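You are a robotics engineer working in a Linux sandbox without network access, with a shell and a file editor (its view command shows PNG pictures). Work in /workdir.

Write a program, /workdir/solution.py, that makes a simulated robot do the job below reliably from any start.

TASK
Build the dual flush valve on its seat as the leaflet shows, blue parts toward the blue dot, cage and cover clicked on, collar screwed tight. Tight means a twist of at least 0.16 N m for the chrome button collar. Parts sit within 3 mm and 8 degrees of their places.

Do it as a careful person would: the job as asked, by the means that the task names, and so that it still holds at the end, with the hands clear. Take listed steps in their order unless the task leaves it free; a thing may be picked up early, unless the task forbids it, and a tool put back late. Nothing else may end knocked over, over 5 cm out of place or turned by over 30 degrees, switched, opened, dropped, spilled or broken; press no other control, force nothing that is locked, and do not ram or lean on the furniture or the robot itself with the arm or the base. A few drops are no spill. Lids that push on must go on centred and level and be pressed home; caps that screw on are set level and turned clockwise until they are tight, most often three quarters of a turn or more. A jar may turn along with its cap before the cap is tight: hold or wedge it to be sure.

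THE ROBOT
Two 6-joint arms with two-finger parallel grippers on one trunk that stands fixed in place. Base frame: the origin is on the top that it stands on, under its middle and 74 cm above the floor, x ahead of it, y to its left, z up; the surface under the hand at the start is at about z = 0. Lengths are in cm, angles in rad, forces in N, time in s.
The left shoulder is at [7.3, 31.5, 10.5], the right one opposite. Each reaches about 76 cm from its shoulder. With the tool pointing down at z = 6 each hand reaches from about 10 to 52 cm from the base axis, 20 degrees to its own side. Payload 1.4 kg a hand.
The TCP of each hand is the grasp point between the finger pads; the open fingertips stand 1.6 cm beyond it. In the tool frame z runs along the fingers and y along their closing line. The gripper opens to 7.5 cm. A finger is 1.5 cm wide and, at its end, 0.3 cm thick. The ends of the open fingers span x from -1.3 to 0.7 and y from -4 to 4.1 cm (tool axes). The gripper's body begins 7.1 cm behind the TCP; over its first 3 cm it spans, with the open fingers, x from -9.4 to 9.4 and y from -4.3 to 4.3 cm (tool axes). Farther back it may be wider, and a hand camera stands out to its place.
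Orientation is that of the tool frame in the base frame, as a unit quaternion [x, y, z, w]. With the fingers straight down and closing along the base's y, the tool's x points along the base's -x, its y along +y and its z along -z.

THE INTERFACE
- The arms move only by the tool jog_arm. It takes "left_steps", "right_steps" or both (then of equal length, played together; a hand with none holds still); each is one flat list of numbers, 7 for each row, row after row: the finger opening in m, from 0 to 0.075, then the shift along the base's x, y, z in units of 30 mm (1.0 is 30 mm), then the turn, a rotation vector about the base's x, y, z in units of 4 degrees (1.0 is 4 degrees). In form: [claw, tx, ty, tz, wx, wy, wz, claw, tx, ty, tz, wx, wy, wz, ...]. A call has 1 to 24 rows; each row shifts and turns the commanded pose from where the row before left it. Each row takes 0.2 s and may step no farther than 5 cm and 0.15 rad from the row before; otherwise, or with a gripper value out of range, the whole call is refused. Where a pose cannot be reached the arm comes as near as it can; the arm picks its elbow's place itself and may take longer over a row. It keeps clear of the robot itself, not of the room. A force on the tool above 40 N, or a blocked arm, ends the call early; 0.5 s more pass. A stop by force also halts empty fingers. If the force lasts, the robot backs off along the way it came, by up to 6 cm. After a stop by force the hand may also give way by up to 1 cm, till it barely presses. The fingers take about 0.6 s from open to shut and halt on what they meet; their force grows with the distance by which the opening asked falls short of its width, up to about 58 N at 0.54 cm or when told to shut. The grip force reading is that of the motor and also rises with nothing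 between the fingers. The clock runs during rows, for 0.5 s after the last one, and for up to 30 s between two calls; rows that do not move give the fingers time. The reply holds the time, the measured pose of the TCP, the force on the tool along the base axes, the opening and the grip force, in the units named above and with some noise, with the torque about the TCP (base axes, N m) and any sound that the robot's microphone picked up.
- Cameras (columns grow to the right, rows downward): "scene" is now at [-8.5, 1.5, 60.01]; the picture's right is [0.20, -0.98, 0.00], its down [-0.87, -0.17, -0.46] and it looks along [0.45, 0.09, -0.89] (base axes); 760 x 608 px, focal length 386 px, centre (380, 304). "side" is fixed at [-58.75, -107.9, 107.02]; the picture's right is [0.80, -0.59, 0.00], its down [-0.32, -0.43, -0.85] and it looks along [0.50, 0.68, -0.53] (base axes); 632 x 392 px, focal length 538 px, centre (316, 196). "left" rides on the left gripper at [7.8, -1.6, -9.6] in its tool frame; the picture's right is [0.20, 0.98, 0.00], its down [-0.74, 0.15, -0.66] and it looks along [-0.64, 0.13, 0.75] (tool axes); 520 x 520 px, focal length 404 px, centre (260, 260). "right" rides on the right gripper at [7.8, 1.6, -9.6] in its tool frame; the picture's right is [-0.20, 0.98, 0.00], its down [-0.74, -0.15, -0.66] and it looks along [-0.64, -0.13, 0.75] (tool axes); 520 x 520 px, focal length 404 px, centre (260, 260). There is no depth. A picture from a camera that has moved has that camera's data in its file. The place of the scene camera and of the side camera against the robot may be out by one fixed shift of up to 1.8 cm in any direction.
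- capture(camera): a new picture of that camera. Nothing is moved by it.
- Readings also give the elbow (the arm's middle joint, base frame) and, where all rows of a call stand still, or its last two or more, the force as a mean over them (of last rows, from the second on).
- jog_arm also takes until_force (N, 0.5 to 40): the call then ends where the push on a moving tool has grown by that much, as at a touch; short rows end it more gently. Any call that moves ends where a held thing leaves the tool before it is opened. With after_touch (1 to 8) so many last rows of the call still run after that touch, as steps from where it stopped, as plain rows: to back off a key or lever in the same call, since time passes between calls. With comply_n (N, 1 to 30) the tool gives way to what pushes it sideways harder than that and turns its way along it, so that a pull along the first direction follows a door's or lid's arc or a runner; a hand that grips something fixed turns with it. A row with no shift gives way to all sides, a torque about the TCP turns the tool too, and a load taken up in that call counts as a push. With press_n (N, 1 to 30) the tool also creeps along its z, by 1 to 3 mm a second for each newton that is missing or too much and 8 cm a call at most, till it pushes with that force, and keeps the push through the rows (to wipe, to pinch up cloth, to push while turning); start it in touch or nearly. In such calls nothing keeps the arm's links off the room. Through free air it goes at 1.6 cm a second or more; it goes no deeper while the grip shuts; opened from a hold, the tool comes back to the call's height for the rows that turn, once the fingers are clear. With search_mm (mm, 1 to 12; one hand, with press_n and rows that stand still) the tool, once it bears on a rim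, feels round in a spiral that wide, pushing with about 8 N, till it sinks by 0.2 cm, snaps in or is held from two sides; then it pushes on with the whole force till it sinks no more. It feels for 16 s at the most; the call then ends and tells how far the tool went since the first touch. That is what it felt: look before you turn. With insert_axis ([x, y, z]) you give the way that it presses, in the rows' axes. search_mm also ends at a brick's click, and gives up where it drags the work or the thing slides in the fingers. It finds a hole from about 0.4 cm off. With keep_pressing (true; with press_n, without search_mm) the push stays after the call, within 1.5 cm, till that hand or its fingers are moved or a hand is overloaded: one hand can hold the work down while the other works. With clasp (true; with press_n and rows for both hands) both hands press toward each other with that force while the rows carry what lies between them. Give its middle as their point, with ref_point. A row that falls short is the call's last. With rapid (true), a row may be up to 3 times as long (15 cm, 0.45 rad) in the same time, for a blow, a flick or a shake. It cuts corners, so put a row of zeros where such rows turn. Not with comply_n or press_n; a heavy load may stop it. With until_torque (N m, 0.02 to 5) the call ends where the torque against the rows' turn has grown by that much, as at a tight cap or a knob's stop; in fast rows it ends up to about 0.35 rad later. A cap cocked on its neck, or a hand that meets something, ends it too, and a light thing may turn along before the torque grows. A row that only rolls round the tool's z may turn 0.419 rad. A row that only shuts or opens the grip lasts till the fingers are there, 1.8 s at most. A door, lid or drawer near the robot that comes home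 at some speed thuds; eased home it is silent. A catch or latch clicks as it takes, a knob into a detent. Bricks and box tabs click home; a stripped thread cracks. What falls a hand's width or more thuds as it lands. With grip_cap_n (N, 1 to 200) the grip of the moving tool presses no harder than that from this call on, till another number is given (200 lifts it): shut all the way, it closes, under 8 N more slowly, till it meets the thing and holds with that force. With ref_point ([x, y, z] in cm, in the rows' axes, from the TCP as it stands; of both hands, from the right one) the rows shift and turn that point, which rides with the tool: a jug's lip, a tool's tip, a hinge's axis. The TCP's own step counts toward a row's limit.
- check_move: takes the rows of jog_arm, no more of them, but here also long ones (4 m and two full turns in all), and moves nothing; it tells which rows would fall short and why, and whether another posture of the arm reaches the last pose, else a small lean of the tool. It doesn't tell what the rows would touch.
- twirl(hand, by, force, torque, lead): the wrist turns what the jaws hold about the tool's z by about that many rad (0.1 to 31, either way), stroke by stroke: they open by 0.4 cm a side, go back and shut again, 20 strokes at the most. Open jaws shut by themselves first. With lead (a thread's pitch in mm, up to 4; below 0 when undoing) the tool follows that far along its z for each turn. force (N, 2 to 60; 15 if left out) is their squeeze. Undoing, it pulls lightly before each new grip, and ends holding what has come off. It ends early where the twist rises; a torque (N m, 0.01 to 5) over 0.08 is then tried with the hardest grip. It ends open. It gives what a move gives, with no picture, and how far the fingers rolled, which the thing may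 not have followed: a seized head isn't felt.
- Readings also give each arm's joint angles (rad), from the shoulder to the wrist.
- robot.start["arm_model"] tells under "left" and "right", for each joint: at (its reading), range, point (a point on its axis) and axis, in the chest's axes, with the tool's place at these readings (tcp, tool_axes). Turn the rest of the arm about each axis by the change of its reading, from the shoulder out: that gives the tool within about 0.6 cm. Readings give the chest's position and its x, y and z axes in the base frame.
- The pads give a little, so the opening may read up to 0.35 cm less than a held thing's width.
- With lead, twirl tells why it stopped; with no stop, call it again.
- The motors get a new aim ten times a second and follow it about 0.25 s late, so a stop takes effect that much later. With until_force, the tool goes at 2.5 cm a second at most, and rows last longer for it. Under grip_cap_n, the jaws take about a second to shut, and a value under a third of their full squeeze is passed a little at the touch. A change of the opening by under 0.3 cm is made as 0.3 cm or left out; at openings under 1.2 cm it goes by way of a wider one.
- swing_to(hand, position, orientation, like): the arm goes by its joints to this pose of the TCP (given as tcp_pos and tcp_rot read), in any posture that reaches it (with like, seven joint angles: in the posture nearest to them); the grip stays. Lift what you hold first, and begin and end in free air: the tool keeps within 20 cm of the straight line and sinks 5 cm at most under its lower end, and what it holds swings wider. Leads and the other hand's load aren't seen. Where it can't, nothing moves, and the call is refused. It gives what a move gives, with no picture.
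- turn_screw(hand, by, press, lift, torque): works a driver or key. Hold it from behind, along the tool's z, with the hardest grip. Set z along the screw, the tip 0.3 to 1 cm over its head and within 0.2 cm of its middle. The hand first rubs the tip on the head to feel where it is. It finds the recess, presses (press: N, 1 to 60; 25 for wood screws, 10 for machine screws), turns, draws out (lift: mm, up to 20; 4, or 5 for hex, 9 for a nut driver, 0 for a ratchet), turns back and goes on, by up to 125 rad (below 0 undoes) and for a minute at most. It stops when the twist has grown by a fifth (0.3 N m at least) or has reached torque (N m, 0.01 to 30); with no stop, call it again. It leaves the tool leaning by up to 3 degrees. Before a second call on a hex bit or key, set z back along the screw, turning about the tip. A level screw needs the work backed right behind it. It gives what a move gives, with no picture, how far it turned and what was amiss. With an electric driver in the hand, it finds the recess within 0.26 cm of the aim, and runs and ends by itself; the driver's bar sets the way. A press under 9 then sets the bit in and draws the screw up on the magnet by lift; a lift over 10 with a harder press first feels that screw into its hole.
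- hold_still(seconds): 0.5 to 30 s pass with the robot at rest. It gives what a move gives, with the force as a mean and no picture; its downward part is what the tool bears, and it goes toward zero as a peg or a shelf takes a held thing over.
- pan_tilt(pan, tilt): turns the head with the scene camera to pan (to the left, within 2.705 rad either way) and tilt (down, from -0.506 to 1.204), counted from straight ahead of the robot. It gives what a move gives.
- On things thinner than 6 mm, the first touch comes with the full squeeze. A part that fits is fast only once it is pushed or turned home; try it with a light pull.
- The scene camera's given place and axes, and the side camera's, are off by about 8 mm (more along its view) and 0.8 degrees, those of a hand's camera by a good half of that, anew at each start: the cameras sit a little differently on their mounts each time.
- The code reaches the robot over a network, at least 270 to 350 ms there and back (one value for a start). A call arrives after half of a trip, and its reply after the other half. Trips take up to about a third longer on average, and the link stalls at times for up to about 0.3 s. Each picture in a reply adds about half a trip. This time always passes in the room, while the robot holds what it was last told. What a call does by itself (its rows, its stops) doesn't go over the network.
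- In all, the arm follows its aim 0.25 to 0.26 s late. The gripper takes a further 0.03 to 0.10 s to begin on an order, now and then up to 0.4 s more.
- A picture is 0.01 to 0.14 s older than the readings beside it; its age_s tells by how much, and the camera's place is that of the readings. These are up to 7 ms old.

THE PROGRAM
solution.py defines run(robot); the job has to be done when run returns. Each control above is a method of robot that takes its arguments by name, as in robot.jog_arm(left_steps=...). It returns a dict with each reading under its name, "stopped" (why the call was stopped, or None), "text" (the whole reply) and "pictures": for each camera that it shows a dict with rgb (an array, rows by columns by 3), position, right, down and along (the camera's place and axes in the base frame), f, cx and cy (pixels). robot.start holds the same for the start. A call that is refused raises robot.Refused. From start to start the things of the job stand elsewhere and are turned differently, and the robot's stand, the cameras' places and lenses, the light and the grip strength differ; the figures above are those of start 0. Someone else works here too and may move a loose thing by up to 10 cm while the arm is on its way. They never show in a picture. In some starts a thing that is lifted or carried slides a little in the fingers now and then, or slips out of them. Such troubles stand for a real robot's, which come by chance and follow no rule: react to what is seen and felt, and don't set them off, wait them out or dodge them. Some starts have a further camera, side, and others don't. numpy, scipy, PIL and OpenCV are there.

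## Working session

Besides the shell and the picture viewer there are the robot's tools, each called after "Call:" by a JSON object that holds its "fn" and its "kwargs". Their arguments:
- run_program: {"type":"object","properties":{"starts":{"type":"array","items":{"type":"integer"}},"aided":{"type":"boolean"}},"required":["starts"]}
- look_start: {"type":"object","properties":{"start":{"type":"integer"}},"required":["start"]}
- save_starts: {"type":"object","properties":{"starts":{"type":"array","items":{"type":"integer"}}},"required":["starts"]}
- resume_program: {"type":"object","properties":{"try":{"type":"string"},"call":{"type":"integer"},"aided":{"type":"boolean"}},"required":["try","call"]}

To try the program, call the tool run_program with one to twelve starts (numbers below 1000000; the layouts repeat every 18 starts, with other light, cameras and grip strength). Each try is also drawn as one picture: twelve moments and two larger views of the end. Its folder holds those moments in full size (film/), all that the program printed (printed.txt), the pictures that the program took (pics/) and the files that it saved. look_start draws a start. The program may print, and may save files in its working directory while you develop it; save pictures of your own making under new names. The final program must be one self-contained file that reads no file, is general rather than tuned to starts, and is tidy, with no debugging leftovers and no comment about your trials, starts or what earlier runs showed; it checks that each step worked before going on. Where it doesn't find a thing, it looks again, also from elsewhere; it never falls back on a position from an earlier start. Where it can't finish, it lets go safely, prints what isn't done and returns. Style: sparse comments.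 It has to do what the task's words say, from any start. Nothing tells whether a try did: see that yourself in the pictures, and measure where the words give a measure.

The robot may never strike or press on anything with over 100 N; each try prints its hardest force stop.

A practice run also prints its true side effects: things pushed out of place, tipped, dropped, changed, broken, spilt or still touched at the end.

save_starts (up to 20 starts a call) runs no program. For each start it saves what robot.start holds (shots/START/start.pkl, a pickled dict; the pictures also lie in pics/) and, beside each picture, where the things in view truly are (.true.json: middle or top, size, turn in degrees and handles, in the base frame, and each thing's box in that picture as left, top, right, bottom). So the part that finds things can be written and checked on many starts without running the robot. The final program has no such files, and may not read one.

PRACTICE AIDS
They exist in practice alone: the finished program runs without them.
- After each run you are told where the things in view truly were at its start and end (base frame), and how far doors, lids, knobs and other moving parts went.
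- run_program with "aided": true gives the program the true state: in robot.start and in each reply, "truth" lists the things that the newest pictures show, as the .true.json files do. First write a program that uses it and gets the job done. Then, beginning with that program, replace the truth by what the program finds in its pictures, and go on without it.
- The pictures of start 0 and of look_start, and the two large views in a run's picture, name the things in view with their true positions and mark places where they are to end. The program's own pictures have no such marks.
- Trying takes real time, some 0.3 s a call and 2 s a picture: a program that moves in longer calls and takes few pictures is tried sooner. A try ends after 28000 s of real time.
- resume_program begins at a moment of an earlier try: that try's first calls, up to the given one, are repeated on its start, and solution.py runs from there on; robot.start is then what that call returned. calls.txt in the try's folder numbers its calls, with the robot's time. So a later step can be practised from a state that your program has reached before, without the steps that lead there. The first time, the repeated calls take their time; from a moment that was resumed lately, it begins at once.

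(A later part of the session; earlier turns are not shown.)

```bash
cd /workdir && ls && ls runs | tail -8 && wc -l src/*.py && cat dev/sum.sh dev/lg.sh
```

```text
dev
pics
runs
shots
solution.py
src
src_046
src_047
start0
v
048_start12
048_start7
048_start8
048_start9
049_start14
049_start15
049_start16
049_start17
   115 src/a_geom.py
   158 src/b_shape.py
   225 src/c_parts.py
   237 src/d_fit.py
   109 src/e_kin.py
   289 src/f_find.py
   227 src/g_arm.py
   150 src/h_world.py
   338 src/i_look.py
   267 src/j_plan.py
   432 src/k_job.py
  2547 total
#!/bin/bash
# sum.sh run-prefix : troubles, odd results and timing
for d in /workdir/runs/$1*; do echo "== $(basename $d) $(tail -1 $d/log.txt)"; grep "TROUBLE\|REPLY\|Error" $d/log.txt | grep -v "heard: snap'\]" | cut -c1-170 | head -${2:-14}
awk '/sunk/{n++} /result/{r++} /set down/{s++} /hover/{h++} END{print "   sunk",n,"results",r,"setdowns",s,"hovers",h}' $d/log.txt; grep "result.*button" $d/log.txt | tail -2; done
#!/bin/bash
# lg.sh run [from call]
grep -v "settle\|\] search" /workdir/runs/$1/log.txt | awk -v c=${2:-0} '{n=$1; gsub(/[][]/,"",n); if (n+0>=c || $1 !~ /^\[/) print}' | sed "s/np.float64//g; s/array//g; s/ M \[[^]]*\]//; s/, 'text': None//" | cut -c1-${3:-230}
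```

```bash
cd /workdir && cat src/j_plan.py
```

```text
# ---------------------------------------------------------------- planning grasps

LOOK, HOVER, REGRASP, PITCH = 6.0, 0.7, 4.0, 0.2
Step = namedtuple("Step", "arm T G span opening then goal")
HEIGHTS = np.array([0, 0.15, 0.3, 0.45, 0.6, 0.75, 0.9, 1.3, 1.8, 2.5, 3.5, 5, 7])


def opening_for(width):
    return np.minimum(width + 2.2, 7.3)


def hand_balls(side, opening):
    return np.vstack([finger_balls(opening), palm_balls(side, opening)])


def side_grasps(part, tilts, holds, depths):
    """Tool poses in the part's frame whose jaws close across its axis, and what speaks against each."""
    headings = [h for h in np.arange(24 if part.turns else 1) * 15 * DEG if part.pinch(h)[2] < 1.1]
    heading, tilt, hold, depth = (g.ravel() for g in np.meshgrid(headings, tilts * DEG, holds, depths))
    x, y, stagger = np.array([part.pinch(h) for h in headings])[np.searchsorted(headings, heading)].T
    G = tool_pose(np.c_[x, y, hold], heading, tilt) @ shift(-0.05 - 0.3 * np.sin(2 * tilt) * (depth < 0.5), 0, depth - 1.72)
    cost = 0.4 * (depth < 0.5) + 2 * (depth < 0.3) + 0.25 * np.array([holds.index(h) for h in hold]) + 3 * stagger
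    return G, cost + 1.5 * (part.across is None) * (np.abs(np.cos(heading)) > 0.7)


def reachable(part, G, widths):
    """Which of the tool poses G the open fingers get to without meeting the part."""
    ok = np.zeros(len(G), bool)
    for width in np.unique(widths):
        k = np.flatnonzero(widths == width)
        for opening, back in ((width + 0.7, 0), (opening_for(width), 1), (opening_for(width), 2.5)):
            balls = carry_balls(G[k] @ shift(z=-back), hand_balls(1, opening))
            room = part.shape.distance(balls[..., :3].reshape(-1, 3)).reshape(balls.shape[:-1]) - balls[..., 3]
            k = k[room.min(1) > 0.05]
        ok[k] = True
    return ok


@lru_cache(maxsize=None)
def grasps(part):
    """Tool poses in the part's frame, what speaks against each, and in which of its rests each can be taken."""
    G, cost = side_grasps(part, np.r_[-175:-30:10, -30:40:5, 45:185:10], part.holds, (0.4, 1.0))
    widths = part.widths(G)
    usable, ok = np.zeros((len(part.rests), len(G)), bool), reachable(part, G, widths)
    for width in np.unique(widths[ok]):
        k = np.flatnonzero(ok & (widths == width))
        hand = np.vstack([finger_balls(width + 0.7), palm_balls(1, width), palm_balls(-1, width)])
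        for i, rest in enumerate(part.rests):
            for spin in part.alike()[::6] if part.turns == 0 else [np.eye(4)]:
                T = rest @ spin @ G[k]
                balls = carry_balls(T, hand)
                usable[i, k] |= (np.abs(T[:, 2, 1]) < 0.05) & (T[:, 2, 2] < -0.45) & ((balls[..., 2] - balls[..., 3]).min(1) > 0.1)
    k = usable.any(0)
    return G[k], cost[k], usable[:, k]


@lru_cache(maxsize=None)
def spare_grasps(part):
    """Tool poses in the part's frame from all sides and from end to end, what speaks against each, and the widths."""
    depths, length, found = np.array([0.13, 0.4, 1.0]), np.ptp(part.shape.points[:, 2]), []
    for across, hold in [(part.across, hold) for hold in part.holds] + part.rims:
        G, cost = side_grasps(part, np.arange(-180, 180, 10), [hold], depths)
        found.append((G, cost, np.full(len(G), across) if across else part.widths(G)))
    if length < 5:
        heading, roll, depth = (g.ravel() for g in np.meshgrid(np.arange(24 if part.turns else 1) * 15 * DEG, (1, -1), depths))
        G = pose(rz(heading) @ rx(roll * PI / 2), part.shape.middle) @ shift(-0.05, 0, depth - 1.72)
        found.append((G, 1 + 2 * (depth < 0.3), np.full(len(G), length.round(1))))
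    G, cost, widths = (np.concatenate(a) for a in zip(*found))
    k = reachable(part, G, widths)
    return G[k], cost[k], widths[k]


def strain(q):
    """What speaks against working at joint angles q; infinite where a joint is too near its end."""
    m = margin(q)
    return np.where(m > 0.11, 4 * np.maximum(0.3 - m, 0) + 0.5 * (q[..., 4] - PI / 2) ** 2 + 0.05 * q[..., 5] ** 2, np.inf)


class Planner(Lookout):
    """Chooses the hand and the grasp for a part, and where to set it down in between if no single grasp will do."""

    def rooms(self, arm, part, q, openings):
        """The room around the arm, but for the part, at joint angles q (m x n x 6) with jaws this wide open (n)."""
        room = np.zeros(q.shape[:2])
        for opening in np.unique(openings):
            room[:, openings == opening] = [self.room(arm, step[openings == opening], opening, [part]) for step in q]
        return room

    def table_costs(self, arm, part, poses, G, exact, openings=None):
        """For each pose of the part (n) and grasp (m), the cost of taking it or setting it down, and the best spin."""
        spins, aslant = part.alike(), 0.45 if exact and (part.across or poses[0, 2, 3] > 5) else 0.12
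        T = poses[:, None, None] @ spins[None, :, None] @ G
        cost = np.full(T.shape[:3], np.inf)
        k = np.nonzero((np.abs(T[..., 2, 1]) < (aslant if openings is None else 0.55)) & (T[..., 2, 2] < -0.43))
        T = T[k]
        q = inverse(arm.side, np.array([T, T @ shift(z=-LOOK), shift(z=3) @ T, T @ shift(z=-2.5)][:4 if exact else 2]))
        c = strain(q).max(0) + (np.arccos(-T[:, 2, 2].clip(-1, 1)) / 0.8) ** 2 + 5 * np.abs(T[:, 2, 1])
        ok = np.flatnonzero(c < np.inf)
        if exact and len(ok):
            openings = opening_for(part.widths(G)) if openings is None else openings
            room = self.rooms(arm, part, q[:, ok], openings[k[2][ok]]).min(0)
            c[ok] += np.where(room > 0.08, 2 * np.maximum(0.6 - room, 0), np.inf)
        cost[k] = c
        return cost.min(1), spins[cost.argmin(1)]

    def release_costs(self, arm, part, T, least):
        """For tool poses T at the part's home (n), what speaks against letting go at each of HEIGHTS (m x n)."""
        heights = HEIGHTS[HEIGHTS < part.clear]
        q, widths = inverse(arm.side, shift(z=heights)[:, None] @ T), part.widths(inv(part.home()) @ T)
        room = self.rooms(arm, part, q, widths + 0.7)
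        if part.beside():
            room = np.minimum(room, self.rooms(arm, part, q, widths)) + 0.1
        room = np.minimum.accumulate(room[::-1])[::-1]
        allowed = (room > least) & (heights <= (0 if part.firm else part.entry - 0.25))[:, None]
        return np.where(allowed, 2 * np.maximum(0.4 - room, 0) + 4 * heights[:, None] / (part.entry + 0.5), np.inf)

    def release_height(self, arm, home):
        """How high above home the held part must be let go for the fingers to keep clear of the valve."""
        for least in (0.1, 0.0, -0.15):
            costs = self.release_costs(arm, arm.held, (home @ inv(arm.grip))[None], least)[:, 0]
            if costs.min() < np.inf:
                return HEIGHTS[costs.argmin()]
        raise Trouble(f"the {arm.held.name} sits badly in the fingers")

    def goal_costs(self, arm, part, G, push):
        """For each grasp, the cost of fitting the part, and its best spin."""
        spins = part.spins
        T = (part.home() @ spins[:, None] @ G).reshape(-1, 4, 4)
        q = inverse(arm.side, shift(z=np.linspace(0, max(part.clear + HOVER, 3), 4))[:, None] @ T)
        lean = np.arccos(-T[:, 2, 2].clip(-1, 1))
        cost = strain(q).max(0) + ((lean - 0.15) / 0.42) ** 2 + 3 * np.maximum(T[:, 2, 0], 0)
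        cost += 3 * (lean > 0.68)
        cost[(lean > 0.95) | ~may_press(arm.side, q[0], push)] = np.inf
        ok = np.flatnonzero(cost < np.inf)
        if len(ok):
            cost[ok] += self.release_costs(arm, part, T[ok], 0.1).min(0)
        cost = cost.reshape(len(spins), -1)
        strokes = 12 / np.maximum(np.isfinite(cost).sum(0), 1) * (part.name == "collar")
        askew = 6 * part.beside() * (np.abs(G[:, 0, 1] * G[:, 1, 1]) > 0.3)
        return cost.min(0) + strokes + askew, spins[cost.argmin(0)]

    def free_spots(self, part, count):
        """Places on the table with room around them, spread out."""
        x, y = (g.ravel() for g in np.meshgrid(np.arange(12, 47, 2.0), np.arange(-46, 47, 2.0)))
        spots = np.c_[x, y + self.seat.T[1, 3], 0 * x]
        room = np.linalg.norm(spots[:, None, :2] - [(0, 0), (6, 30), (6, -30)], axis=2).min(1) - 12
        for thing in self.standing(part):
            room = np.minimum(room, thing.shape.distance(move(inv(thing.T), spots + 0.3 * UP)) - 5 * (thing is self.leaflet))
        room[np.linalg.norm(spots[:, None, :2] - [(6, 30), (6, -30)], axis=2).min(1) > 47] = 0
        chosen = []
        while len(chosen) < count and room.max() > part.shape.radius + 1:
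            chosen.append(spots[np.minimum(room, part.shape.radius + 8).argmax()])
            room[np.linalg.norm(spots - chosen[-1], axis=1) < 9] = 0
        return chosen

    def stops(self, part, count=14):
        """Poses on the table at which the part may be set down, with the index of each one's rest."""
        poses = [(pose(rz(yaw), spot) @ rest, i) for spot in self.free_spots(part, count) for i, rest in enumerate(part.rests)
                 for yaw in (np.arange(24) * 15 * DEG if part.turns or i else [0])]
        return np.array([T for T, _ in poses]).reshape(-1, 4, 4), np.array([i for _, i in poses], int)

    def plan(self, part):
        """The next step, which fits the part or sets it down where a better grasp can take it; or None."""

        def step(a, g, then, goal):
            span = float(part.widths(G[g]))
            return Step(self.arms[a], part.T @ spins[a, g], G[g], span, opening_for(span), then, goal)

        G, own, usable = grasps(part)
        takes, spins = (np.array(a)[:, 0] for a in zip(*(self.table_costs(arm, part, part.T[None], G, True) for arm in self.arms)))
        homes, home_spins = (np.array(a) for a in zip(*(self.goal_costs(arm, part, G, part.push) for arm in self.arms)))
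        takes = takes + own + self.dislike(part, spins, G)
        a, g = np.unravel_index((takes + homes).argmin(), takes.shape)
        direct = step(a, g, "fit_part", part.goal @ home_spins[a, g])
        if takes[a, g] + homes[a, g] < takes.min() + homes.min() + REGRASP:
            note("plan", part=part, cost=(takes[a, g], homes[a, g]), G=G[g], arm=self.arms[a])
            return direct
        poses, rests = self.stops(part)
        stop = np.full((len(poses), 2, len(G)), np.inf, np.float32)
        stop_spins = {}

        def weigh(rows, exact):
            k = np.flatnonzero(usable[rests[rows[0]]])
            for i, arm in enumerate(self.arms):
                stop[rows[:, None], i, k], spin = self.table_costs(arm, part, poses[rows], G[k], exact)
                if exact:
                    stop_spins[rows[0], i] = dict(zip(k, spin[0]))

        for rest in np.unique(rests):
            for rows in np.array_split(np.flatnonzero(rests == rest), 14):
                if len(rows):
                    weigh(rows, False)
        for _ in range(40 if len(poses) else 0):
            onward = homes
            for _ in range(3):
                from_stop = (stop + own + onward).min((1, 2)) + REGRASP
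                onward = np.minimum(homes, (stop + from_stop[:, None, None]).min(0))
            a, g = np.unravel_index((takes + onward).argmin(), takes.shape)
            if takes[a, g] + onward[a, g] == np.inf:
                break
            chain_of, holding = [], (a, g)
            while onward[holding] < homes[holding] and len(chain_of) < 4:
                chain_of.append((stop[(slice(None), *holding)] + from_stop).argmin())
                holding = np.unravel_index((stop[chain_of[-1]] + own + onward).argmin(), takes.shape)
            if not chain_of:
                return direct
            unsure = [p for p in chain_of if (p, 0) not in stop_spins]
            if not unsure:
                note("plan", part=part, cost=(takes[a, g], onward[a, g]), G=G[g], arm=self.arms[a], chain=poses[chain_of])
                return step(a, g, "set_down", poses[chain_of[0]] @ stop_spins[chain_of[0], a][g])
            weigh(np.array(unsure[:1]), True)
        return direct if (takes + homes).min() < np.inf else None

    def rescue(self, part):
        """A step that takes a part in an awkward pose by any grasp, to pass it to the other hand; or None."""
        G, own, widths = spare_grasps(part)
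        takes, spins = (np.array(a)[:, 0] for a in zip(*(self.table_costs(arm, part, part.T[None], G, True, widths + 1.4)
                                                          for arm in self.arms)))
        takes, steps = takes + own + self.dislike(part, spins, G), []
        while takes.min() < np.inf and len(steps) < 10:
            a, g = np.unravel_index(takes.argmin(), takes.shape)
            steps.append(Step(self.arms[a], part.T @ spins[a, g], G[g], widths[g], widths[g] + 1.4, "hand_over", None))
            takes[a, np.linalg.norm((G - G[g])[:, :3] * [1, 1, 1, 0.4], axis=(1, 2)) < 0.45] = np.inf
            if self.meeting(self.arms[a], part, G[g], widths[g]):
                note("plan", part=part, cost=(len(steps), widths[g]), G=G[g], arm=self.arms[a], release="RESCUE")
                return steps[-1]
        return steps[0] if steps else None

    def meeting(self, giver, part, held, span):
        """How a part in the grasp held can pass to the other hand: both tools' poses and the part's in the air, and its goal."""
        taker = self.other(giver)
        G, own, _ = grasps(part)
        homes, spins = self.goal_costs(taker, part, G, part.push)
        x, y, heading, tilt, roll = (g.ravel() for g in np.meshgrid(
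            (22, 34), (-10, 0, 10), *(np.arange(*r) * DEG for r in ((0, 360, 20), (20, 125, 20), (0, 360, 30)))))
        tools = tool_pose(np.c_[x, y, 0 * x + 28], heading, tilt) @ pose(rz(roll))
        q = inverse(giver.side, np.array([tools, tools @ shift(z=-LOOK)]))
        k = np.flatnonzero(margin(q).min(0) > 0.2)
        k = k[self.room(giver, q[0, k], span) > 2]
        tools, q, best = tools[k], q[:, k], (np.inf, None)
        given = carry_balls(held @ shift(z=[0, -1.5, -3]), hand_balls(giver.side, span + 1.0)).reshape(-1, 4)
        for g in np.argsort(homes + own)[:30]:
            if homes[g] + own[g] >= best[0]:
                break
            opening = opening_for(float(part.widths(G[g])))
            rooms = np.min([ball_gaps(carry_balls(part.alike() @ G[g] @ shift(z=-back), hand_balls(taker.side, width)), given)
                            for back, width in ((0, opening - 2.2), (0, opening), (2, opening))], 0)
            alike, rooms = part.alike()[rooms > 0.15], rooms[rooms > 0.15]
            poses = tools[:, None] @ inv(held) @ alike
            p = inverse(taker.side, np.array([poses @ G[g], poses @ G[g] @ shift(z=-LOOK)]))
            upward = (poses @ G[g] @ taker.mount)[..., 2, 2]
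            costs = homes[g] + own[g] + strain(p).max(0) + strain(q).max(0)[:, None] + 3 * np.maximum(1 - rooms, 0) + 2 * (1 + upward)
            for i, j in zip(*np.unravel_index(np.argsort(costs, None)[:20], costs.shape)):
                ours, theirs = robot_balls(giver, q[0, i], span), robot_balls(taker, p[0, i, j], opening)
                apart = min(ball_gaps(ours[:-16], theirs), ball_gaps(theirs[:-16], ours))
                if costs[i, j] < best[0] and apart > 1 and self.room(taker, p[:, i, j], opening).min() > 2:
                    best = costs[i, j], (tools[i], poses[i, j] @ G[g], poses[i, j], part.goal @ spins[g])
        return best[1]

    def dislike(self, part, spins, G):
        """A cost for grasps like those that have failed on this part."""
        R = (part.T @ spins @ G)[..., :3, :3]
        cost = np.zeros(R.shape[:2])
        for arm, failed in part.failed:
            a = self.arms.index(arm)
            cost[a] += 3 * np.exp(-((R[a] - failed[:3, :3]) ** 2).sum((1, 2)) / 0.3)
        return cost
```

```bash
cd /workdir && cat src/k_job.py
```

```text
# ---------------------------------------------------------------- the job

class Job(Planner):
    """upset: the valve needs a look after a mishap at it. threaded: the collar must not be lifted any more."""

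    upset = threaded = False

    def pick(self, part):
        """Takes the part; gives the step that says how to go on."""
        for _ in range(4):
            step = self.plan(part) or self.make_room(part)
            arm, part.T = step.arm, step.T
            self.back_off(arm)
            arm.span, arm.opening = step.span, step.opening
            part.failed.append((arm, step.T @ step.G))
            self.go(arm, inverse(arm.side, step.T @ step.G @ shift(z=-LOOK)))
            self.inspect(self.hand_view(arm), part)
            moved = gap(step.T, part.T)
            if norm(moved[:3]) < 1.5 and norm(moved[3:]) < 10 * DEG:
                break
            part.failed.pop()
        else:
            raise Trouble(f"the {part.name} does not stay in one place")
        arm.reach(part.T @ step.G)
        if part in self.rods and abs(part.T[2, 2]) < 0.3:
            arm.sink(0.7, force=1.5)
        self.grasp(arm, part, step.G)
        self.lift(arm)
        return step

    def grasp(self, arm, part, G, slack=0.25):
        """Shuts the jaws on the part, and backs off if they close to the wrong width."""
        opening = arm.opening
        arm.jaws(0, part.squeeze)
        note("gripped", arm=arm)
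        if not max(arm.span - (0.68 if part.name == "washer" else 0.45), 0.2) < arm.width < arm.span + slack:
            empty = arm.width < 0.2
            arm.jaws(opening)
            arm.slide(arm.aimed @ shift(z=-LOOK))
            if empty and not self.other(arm).held:
                part.miss()
            raise Trouble(f"the jaws did not close on the {part.name}")
        part.searches = 0
        arm.held, arm.grip, arm.match = part, inv(arm.T) @ part.T, 1.0
        arm.grip[1, 3] -= move(arm.grip, move(G, (0, 0, 1.0)))[1]

    def make_room(self, part):
        """For a part that no usual grasp will take: measures it and its neighbours from close by and plans again."""
        view = self.close_view(part.middle())
        if view:
            self.inspect(view, part)
            for thing in self.standing(part, self.leaflet):
                if thing.doubt > 0.2 and norm(thing.middle() - part.middle()) < 14:
                    score, T = track([view], thing.shape, thing.T, self.standing(thing), spread((0.6, 0.6, 0.4), 4), 25)
                    if score > 0.4:
                        thing.T, thing.doubt = T, 0.1
        step = view and (self.plan(part) or self.rescue(part))
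        if not step:
            part.miss()
            raise Trouble(f"no grasp brings the {part.name} to its place")
        return step

    def hand_over(self, giver, _=None):
        """Passes the held part to the other hand, which fits it; puts it down elsewhere if that cannot be done."""
        part, taker = giver.held, self.other(giver)
        with suppress(Trouble):
            self.fit_held(giver, [self.hand_view(giver)])
        meeting = self.meeting(giver, part, inv(giver.grip), giver.span)
        if meeting is None:
            return self.put_away(giver)
        giving, taking, T, goal = meeting
        giver.grip, G = inv(giving) @ T, inv(T) @ taking
        self.park(taker)
        self.go(giver, inverse(giver.side, giving))
        taker.span = float(part.widths(G))
        taker.opening = opening_for(taker.span)
        self.go(taker, inverse(taker.side, taking @ shift(z=-LOOK)), meet=True)
        view = self.hand_view(taker)
        score, part.T = track([view], part.shape, giver.T @ giver.grip, self.standing(), spread(0.8, 5), 40)
        note("inspect", part=part, score=score, T=part.T, view=view, bodies=self.standing(), was=giver.T @ giver.grip)
        if score < 0.2:
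            raise Trouble(f"the {part.name} is not to be seen in the other hand")
        taker.reach(part.T @ G)
        self.grasp(taker, part, G, slack=0.9)
        giver.held = None
        giver.jaws(giver.span + 1.0)
        giver.slide(giver.aimed @ shift(z=-LOOK))
        self.park(giver)
        self.fit_part(taker, goal)

    def lift(self, arm):
        """Raises the held part a little, and far enough to draw it off the valve."""
        part, T = arm.held, arm.T @ arm.grip
        arm.rise(max(part.home()[2, 3] + part.clear + HOVER - T[2, 3], 0.5) if part.over_home(T) else 3.0)

    def set_down(self, arm, T):
        part = arm.held
        self.go(arm, inverse(arm.side, shift(z=3) @ T @ inv(arm.grip)))
        with suppress(Trouble):
            self.fit_held(arm, [self.hand_view(arm)])
        arm.slide(shift(z=2.8) @ T @ inv(arm.grip))
        arm.slide(shift(z=1.5) @ T @ inv(arm.grip), 0.5)
        arm.sink(2.6, force=2)
        part.failed = []
        note("set down", arm=arm, miss=gap(T, arm.T @ arm.grip))
        part.T, part.doubt = part.at_rest(arm.T @ arm.grip), 0.2
        arm.jaws(arm.span + 0.9)
        arm.held = None
        arm.slide(arm.aimed @ shift(z=-1))
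        arm.opening = opening_for(arm.span)
        arm.slide(arm.aimed @ shift(z=1 - LOOK))

    def line_up(self, arm, watchers, home, height, within, approach=0.6 * UP):
        """Holds the part over its home at about this height; gives the true height and the way down."""
        part = arm.held
        for attempt in range(6):
            local = self.sight_held(arm, watchers)
            goal = (part.spun_like(home, part.T) if part.turns == 0 else home) @ shift(z=height)
            note("hover", part=part, off=gap(goal, part.T))
            near = abs(part.T[2, 3] - goal[2, 3]) < 0.5
            if attempt and near and part.misses_by(part.T, goal) < within * (1.2 + 0.15 * attempt + 2 * (attempt > 3)):
                return move(inv(home), part.T[:3, 3])[2], -(local @ home)[:3, 2]
            arm.settle(local @ goal, within, approach)
        raise Trouble(f"the {part.name} cannot be lined up")

    def screw(self, arm, down):
        """Turns the collar clockwise, stroke by stroke, in a grip that slips before the cage can be levered off."""
        part, first = arm.held, arm.T
        axis, wide = pose(turn_onto(UP, -down), (first @ arm.grip)[:3, 3]), arm.span + 1.4

        def joints(angle, turned):
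            return inverse(arm.side, axis @ pose(rz(angle)) @ shift(z=-PITCH * turned / (2 * PI)) @ inv(axis) @ first)

        arm.jaws(wide)
        arm.held, self.threaded = None, True
        self.park(self.other(arm))
        angles = np.arange(-90, 91, 3) * DEG
        q = joints(angles, 5 * PI)
        blocked = angles[(margin(q) < 0.08) | (self.room(arm, q, wide, [part], other=True) < 0.15)]
        low, high = blocked[blocked < 0].max(initial=-PI / 2) + 3 * DEG, blocked[blocked > 0].min(initial=PI / 2) - 3 * DEG
        at, turned, twists = 0.0, 0.0, []
        while len(twists) < 5:
            if turned > 10 * PI or high - low < 15 * DEG:
                raise Trouble("the collar does not turn tight")
            arm.jaws(wide)
            arm.swing(list(joints(np.linspace(at, high, 4)[1:], turned)))
            arm.jaws(0, 10)
            at = high
            while at > low + DEG and len(twists) < 5:
                arm.squeeze = 14 if twists else 10
                by = np.arange(1.5 * DEG, min(at - low + DEG, (7 if twists else 25) * DEG), 1.5 * DEG)
                arm.follow(joints(at - by, turned + by), force=3)
                at, turned = at - by[-1], turned + by[-1]
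                twists = twists + [arm.torque[2]] if np.mean(twists[-2:] + [arm.torque[2]]) > 0.17 else []
                note("turn", arm=arm, turned=round(turned / DEG), miss=gap(arm.aimed, arm.T))
            arm.target = arm.q
            arm.press(0)

    def click(self, arm, needed):
        """Presses ever harder till this many catches are shut."""
        for force in (8, 14, 20, 26, 32, 37, 42):
            if self.robot.clicks < needed and may_press(arm.side, arm.target, force):
                arm.press(force)
                note("pressed", arm=arm, force=force, miss=gap(arm.aimed, arm.T))

    def insert(self, arm, goal, watchers):
        """Lowers the held part into its place till the fingers must let go; gives the height left and the way down."""
        part = arm.held
        home, hover, approach = part.base.T @ goal, part.entry + HOVER, 0.6 * UP
        if part.beside():
            # A lone button leans over its twin's place, so the twin comes in aslant and nudges it upright.
            hover, approach = part.entry + 0.35, home[:3, :3] @ (0.9, 0, 1.35)
            self.line_up(arm, watchers, pose(p=approach) @ home, hover, 0.2)
        elif part.clear > part.entry and not part.twin:
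            height, down = self.line_up(arm, watchers, home, part.clear + HOVER, 0.15)
            arm.sink(height - hover - 0.4, down)
        for attempt in range(3):
            height, down = self.line_up(arm, watchers, home, hover, 0.06, approach)
            release = self.release_height(arm, part.spun_like(home, part.T))
            enough = 1.0 if part.twin else max(release + 0.2, 0.75 if part.name == "collar" else 0.5)
            height -= arm.sink(height - release + 0.4 * (release == 0 or part.beside()), down)
            askew = 0.0
            if height > enough:
                arm.sink(1.0, down, force=5, search_mm=3)
            if height > enough or part.beside():
                self.sight_held(arm, watchers, SLIPS[:1])
                height = max(move(inv(home), part.T[:3, 3])[2], 0)
                askew = part.misses_by(part.T, part.spun_like(home, part.T) @ shift(z=height))
            note("sunk", arm=arm, height=round(float(height), 2), release=float(release), askew=round(askew, 2))
            if height < enough and askew < 0.6:
                return height, down
            arm.press(0)
            arm.rise(max(hover + approach[2] - height, 1.0))
        raise Trouble(f"the {part.name} does not go into its place")

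    def fit_part(self, arm, goal):
        part = arm.held
        home = part.base.T @ goal
        heights = np.r_[part.clear + HOVER + np.array([1.5, 0.8, 0]), part.clear / 2, 0]
        sweep = inverse(arm.side, home @ shift(z=heights) @ inv(arm.grip))
        sweep = sweep[(margin(sweep) > 0.08) | (np.arange(5) > 1)]
        self.upset = True
        self.go(arm, sweep[0])
        watchers = self.watch(arm, move(home, UP * (part.entry + part.clear) / 2.5), sweep)
        height, down = self.insert(arm, goal, watchers)
        part.T, part.doubt = home, 0.0
        if part.push:
            arm.held = None
            self.click(arm, self.catches() + 1)
        arm.press(0)
        if part.name == "collar":
            self.screw(arm, down)
            watchers = []
        self.let_go(arm)
        self.back_off(arm, max(part.entry + HOVER, 2.5) - height)
        self.verify([arm] + watchers, part)
        if part.beside():
            self.verify([arm] + watchers, part.twin)
        self.upset = False

    def let_go(self, arm):
        """Opens the jaws as wide as there is room for, so that they drag nothing along as they rise."""
        openings = np.minimum(arm.span + np.array([0.7, 1.1, 1.5, 2.0]), 7.5)
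        rooms = np.array([self.room(arm, inverse(arm.side, shift(z=[0, 0.7, 1.5, 2.5]) @ arm.T), w).min() for w in openings])
        arm.jaws(openings[np.minimum.accumulate(rooms) >= min(rooms[0] - 0.02, 0.25)].max())
        arm.held = None

    def catches(self):
        return sum(part.fitted and part.push > 0 for part in self.parts)

    def tap(self, arm, part, local):
        """Pushes the high side of a part that has stuck on its way down with the shut fingertips."""
        top = move(local @ part.T, part.shape.points[part.shape.points[:, 2] > part.shape.points[:, 2].max() - 0.02])
        high, lookout = top[top[:, 2].argmax()], arm.aimed
        spot = high + (top.mean(0) - high) * min(0.5 / norm(top.mean(0) - high), 1)
        tool = pose(lookout[:3, :3], spot) @ shift(-0.2, 0, -1.6)
        above = shift(z=max(lookout[2, 3] - tool[2, 3], 2.0)) @ tool
        if self.room(arm, inverse(arm.side, np.array([above, tool])), 0.0, [part], other=True).min() > -0.1:
            arm.slide(shift(z=above[2, 3] - lookout[2, 3]) @ lookout)
            arm.jaws(0, 20)
            arm.slide(above, 0.7, free=True)
            arm.run_in(shift(z=0.6) @ tool, 0.6 * UP)
            arm.sink(2.8, force=4)
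            note("tapped", arm=arm, miss=gap(tool, arm.T))
            arm.press(0)
            arm.rise(above[2, 3] - arm.T[2, 3])
            arm.jaws(opening_for(arm.span))
            arm.slide(lookout, free=True)

    def verify(self, arms, part):
        """Looks whether a part that was let go sits in its place, and taps it home if it has stuck."""
        part.fitted = False
        for attempt in range(3):
            seen, local = self.sight_placed(arms, part)
            if part.push and self.robot.clicks > self.catches() and (seen < 0.25 or part.off_home() > 1):
                part.T = part.spun_like(part.home(), part.T)
            elif seen < 0.25:
                part.lose(part.home()[:3, 3], fell=True)
                raise Trouble(f"the {part.name} is not on the valve")
            if part.off_home() < (0.45 if part.name == "washer" and attempt < 2 else 1):
                return part.accept()
            if attempt == 2 or part.firm:
                break
            self.tap(arms[0], part, local)
        raise Trouble(f"the {part.name} does not sit right")

    def review(self, part):
        """After a mishap at the valve: looks whether the part lies on it, and whether the unfastened parts are still in place."""
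        arms = self.surround(move(self.seat.T, UP * max(0.6 * part.home()[2, 3], 3)))
        if part.T is None or part.over_home(part.T):
            score, T = self.sight_stray(arms, part)
            if score > 0.36:
                part.T, part.doubt = part.spun_like(T, part.home()), 0.1
                if part.off_home() < 0.8 and part.name != "collar":
                    part.accept()
            elif part.T is not None:
                part.lose(part.middle(), fell=True)
        if part.T is not None and part.over_home(part.T) and part.firm:
            return
        for other in [p for p in self.parts if p.fitted and p is not part][::-1]:
            if other.firm:
                break
            if not any(p.fitted and p.base is other for p in self.parts):
                other.fitted = False
                if self.sight_placed(arms, other)[0] < 0.25:
                    other.lose(other.home()[:3, 3], fell=True)
                    return self.review(other)
                if other.off_home() < 1.3:
                    other.accept()

    def take_hold(self, part):
        """Shuts a hand on a part that is on the valve; gives the arm."""
        G = grasps(part)[0]
        costs, spins = (np.array(a) for a in zip(*(self.goal_costs(arm, part, G, 42 * bool(part.push)) for arm in self.arms)))
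        a, g = np.unravel_index(costs.argmin(), costs.shape)
        arm, tool = self.arms[a], part.home() @ spins[a, g] @ G[g]
        self.back_off(arm)
        arm.span, arm.opening = part.across, part.across + 1.3
        self.go(arm, inverse(arm.side, shift(z=4) @ tool))
        view = self.valve_views([arm], part)[0][0]
        tool = arm.T @ arm.mount @ inv(view.T) @ tool
        arm.slide(tool, 0.5, free=True)
        arm.jaws(0, part.squeeze)
        arm.target, arm.grip = arm.q, inv(G[g])
        return arm

    def click_again(self):
        """Presses the valve down by its topmost firm part."""
        arm = self.take_hold([p for p in self.parts if p.fitted and p.firm][-1])
        self.click(arm, self.catches())
        arm.press(0)
        self.let_go(arm)
        self.back_off(arm, 3)

    def tighten_again(self, collar):
        collar.T = collar.home()
        arm = self.take_hold(collar)
        arm.held = collar
        self.screw(arm, -UP)
        self.let_go(arm)
        self.back_off(arm, 2.5)
        self.verify([arm], collar)

    def put_away(self, arm):
        """Sets the held part down on the table: at rest if the grip allows it, else as low as it will go."""
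        part = arm.held
        poses = self.stops(part)[0]
        costs, spins = self.table_costs(arm, part, poses, inv(arm.grip)[None], False)
        for k in np.argsort(costs[:, 0])[:30]:
            cost, spin = self.table_costs(arm, part, poses[k:k + 1], inv(arm.grip)[None], True)
            if cost[0, 0] < np.inf:
                return self.set_down(arm, poses[k] @ spin[0, 0])
        heading, tilt = (g.ravel() * DEG for g in np.meshgrid(np.arange(0, 360, 20), np.arange(-30, 46, 15)))
        tools = tool_pose(poses[::len(poses) // 14 + 1, None, :3, 3] * [1, 1, 0], heading, tilt).reshape(-1, 4, 4)
        tools[:, 2, 3] = np.maximum(-move(tools @ arm.grip, part.shape.points)[..., 2].min(1), 2.2)
        q = inverse(arm.side, np.array([tools, shift(z=3) @ tools, tools @ shift(z=-LOOK)]))
        costs = strain(q).max(0) + move(tools @ arm.grip, part.shape.middle)[:, 2]
        costs[self.room(arm, q[0], opening_for(arm.span)) < 0.2] = np.inf
        if costs.min() == np.inf:
            raise Trouble(f"no place to set the {part.name} down")
        self.set_down(arm, tools[costs.argmin()] @ arm.grip)
        part.lose(part.middle(), fell=True)

    def free_hands(self):
        """Backs both hands away from whatever they touch and empties them."""
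        for arm in self.arms:
            for _ in range(3):
                try:
                    if arm.held:
                        self.lift(arm)
                        self.put_away(arm)
                    else:
                        arm.jaws(arm.opening or arm.width + 0.7)
                        self.back_off(arm)
                    break
                except MISHAPS as mishap:
                    print(f"While freeing the {arm.name} hand: {mishap}")
                    note("trouble", what=mishap)

    def persist(self, step, what, tries=8):
        """Repeats a step till it reports that it is done, starting afresh after each mishap."""
        for _ in range(4 * tries):
            try:
                if step():
                    return
            except MISHAPS as mishap:
                print(f"Trying again: {mishap}")
                note("trouble", what=mishap)
                self.free_hands()
                tries -= 1
                if not tries:
                    break
        raise Trouble(f"gave up on {what}")

    def advance(self, last):
        """Takes the first part that is not fitted one step nearer to its place; tells whether all up to last are fitted."""
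        due = self.parts[:self.parts.index(last) + 1]
        part = next((p for p in due if not p.fitted), last)
        if any(arm.held for arm in self.arms):
            raise Trouble("a hand is not free")
        if part.fitted:
            pass
        elif part.name == "collar" and self.threaded:
            self.tighten_again(part)
        elif self.upset:
            self.review(part)
            self.upset = False
        elif part.T is None:
            part.searches += 1
            near = self.seat.T[:3, 3] if part.last_seen is None else part.last_seen
            self.search([part], near, looks=6 if part.searches == 1 else 40, patience=6 * part.searches)
            if part.T is None:
                part.lose(part.last_seen, fell=True)
                self.upset = True
                raise Trouble(f"the {part.name} was not found")
        else:
            step = self.pick(part)
            getattr(self, step.then)(step.arm, step.goal)
        for _ in range(2):
            if part.fitted and self.robot.clicks < self.catches():
                self.click_again()
        if part.fitted and part.push and self.robot.clicks < self.catches():
            raise Trouble(f"the {part.name} does not click on")
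        return all(p.fitted for p in due)

    def withdraw(self):
        """Lowers and lets go of whatever is still held, and takes both hands away."""
        for arm in self.arms:
            if arm.held:
                arm.sink(30, force=2)
                arm.jaws(arm.span + 0.9)
                arm.held = None
                self.back_off(arm, 3)
        for arm in self.arms:
            self.park(arm)
        return True


def run(robot):
    job = Job(robot)
    try:
        job.persist(job.survey, "the survey of the table", 3)
        for part in job.parts:
            note("begin", job=job, part=part)
            job.persist(lambda: job.advance(part), f"the {part.name}")
        print("The valve is built" + (", but a catch may be open." if job.robot.clicks < job.catches() else "."))
    except Trouble as trouble:
        print(f"Stopped: {trouble}. Not fitted: {', '.join(p.name for p in job.parts if not p.fitted) or 'nothing'}.")
    try:
        job.persist(job.withdraw, "parking the arms", 3)
    except Trouble as trouble:
        print(f"Stopped: {trouble}.")
```

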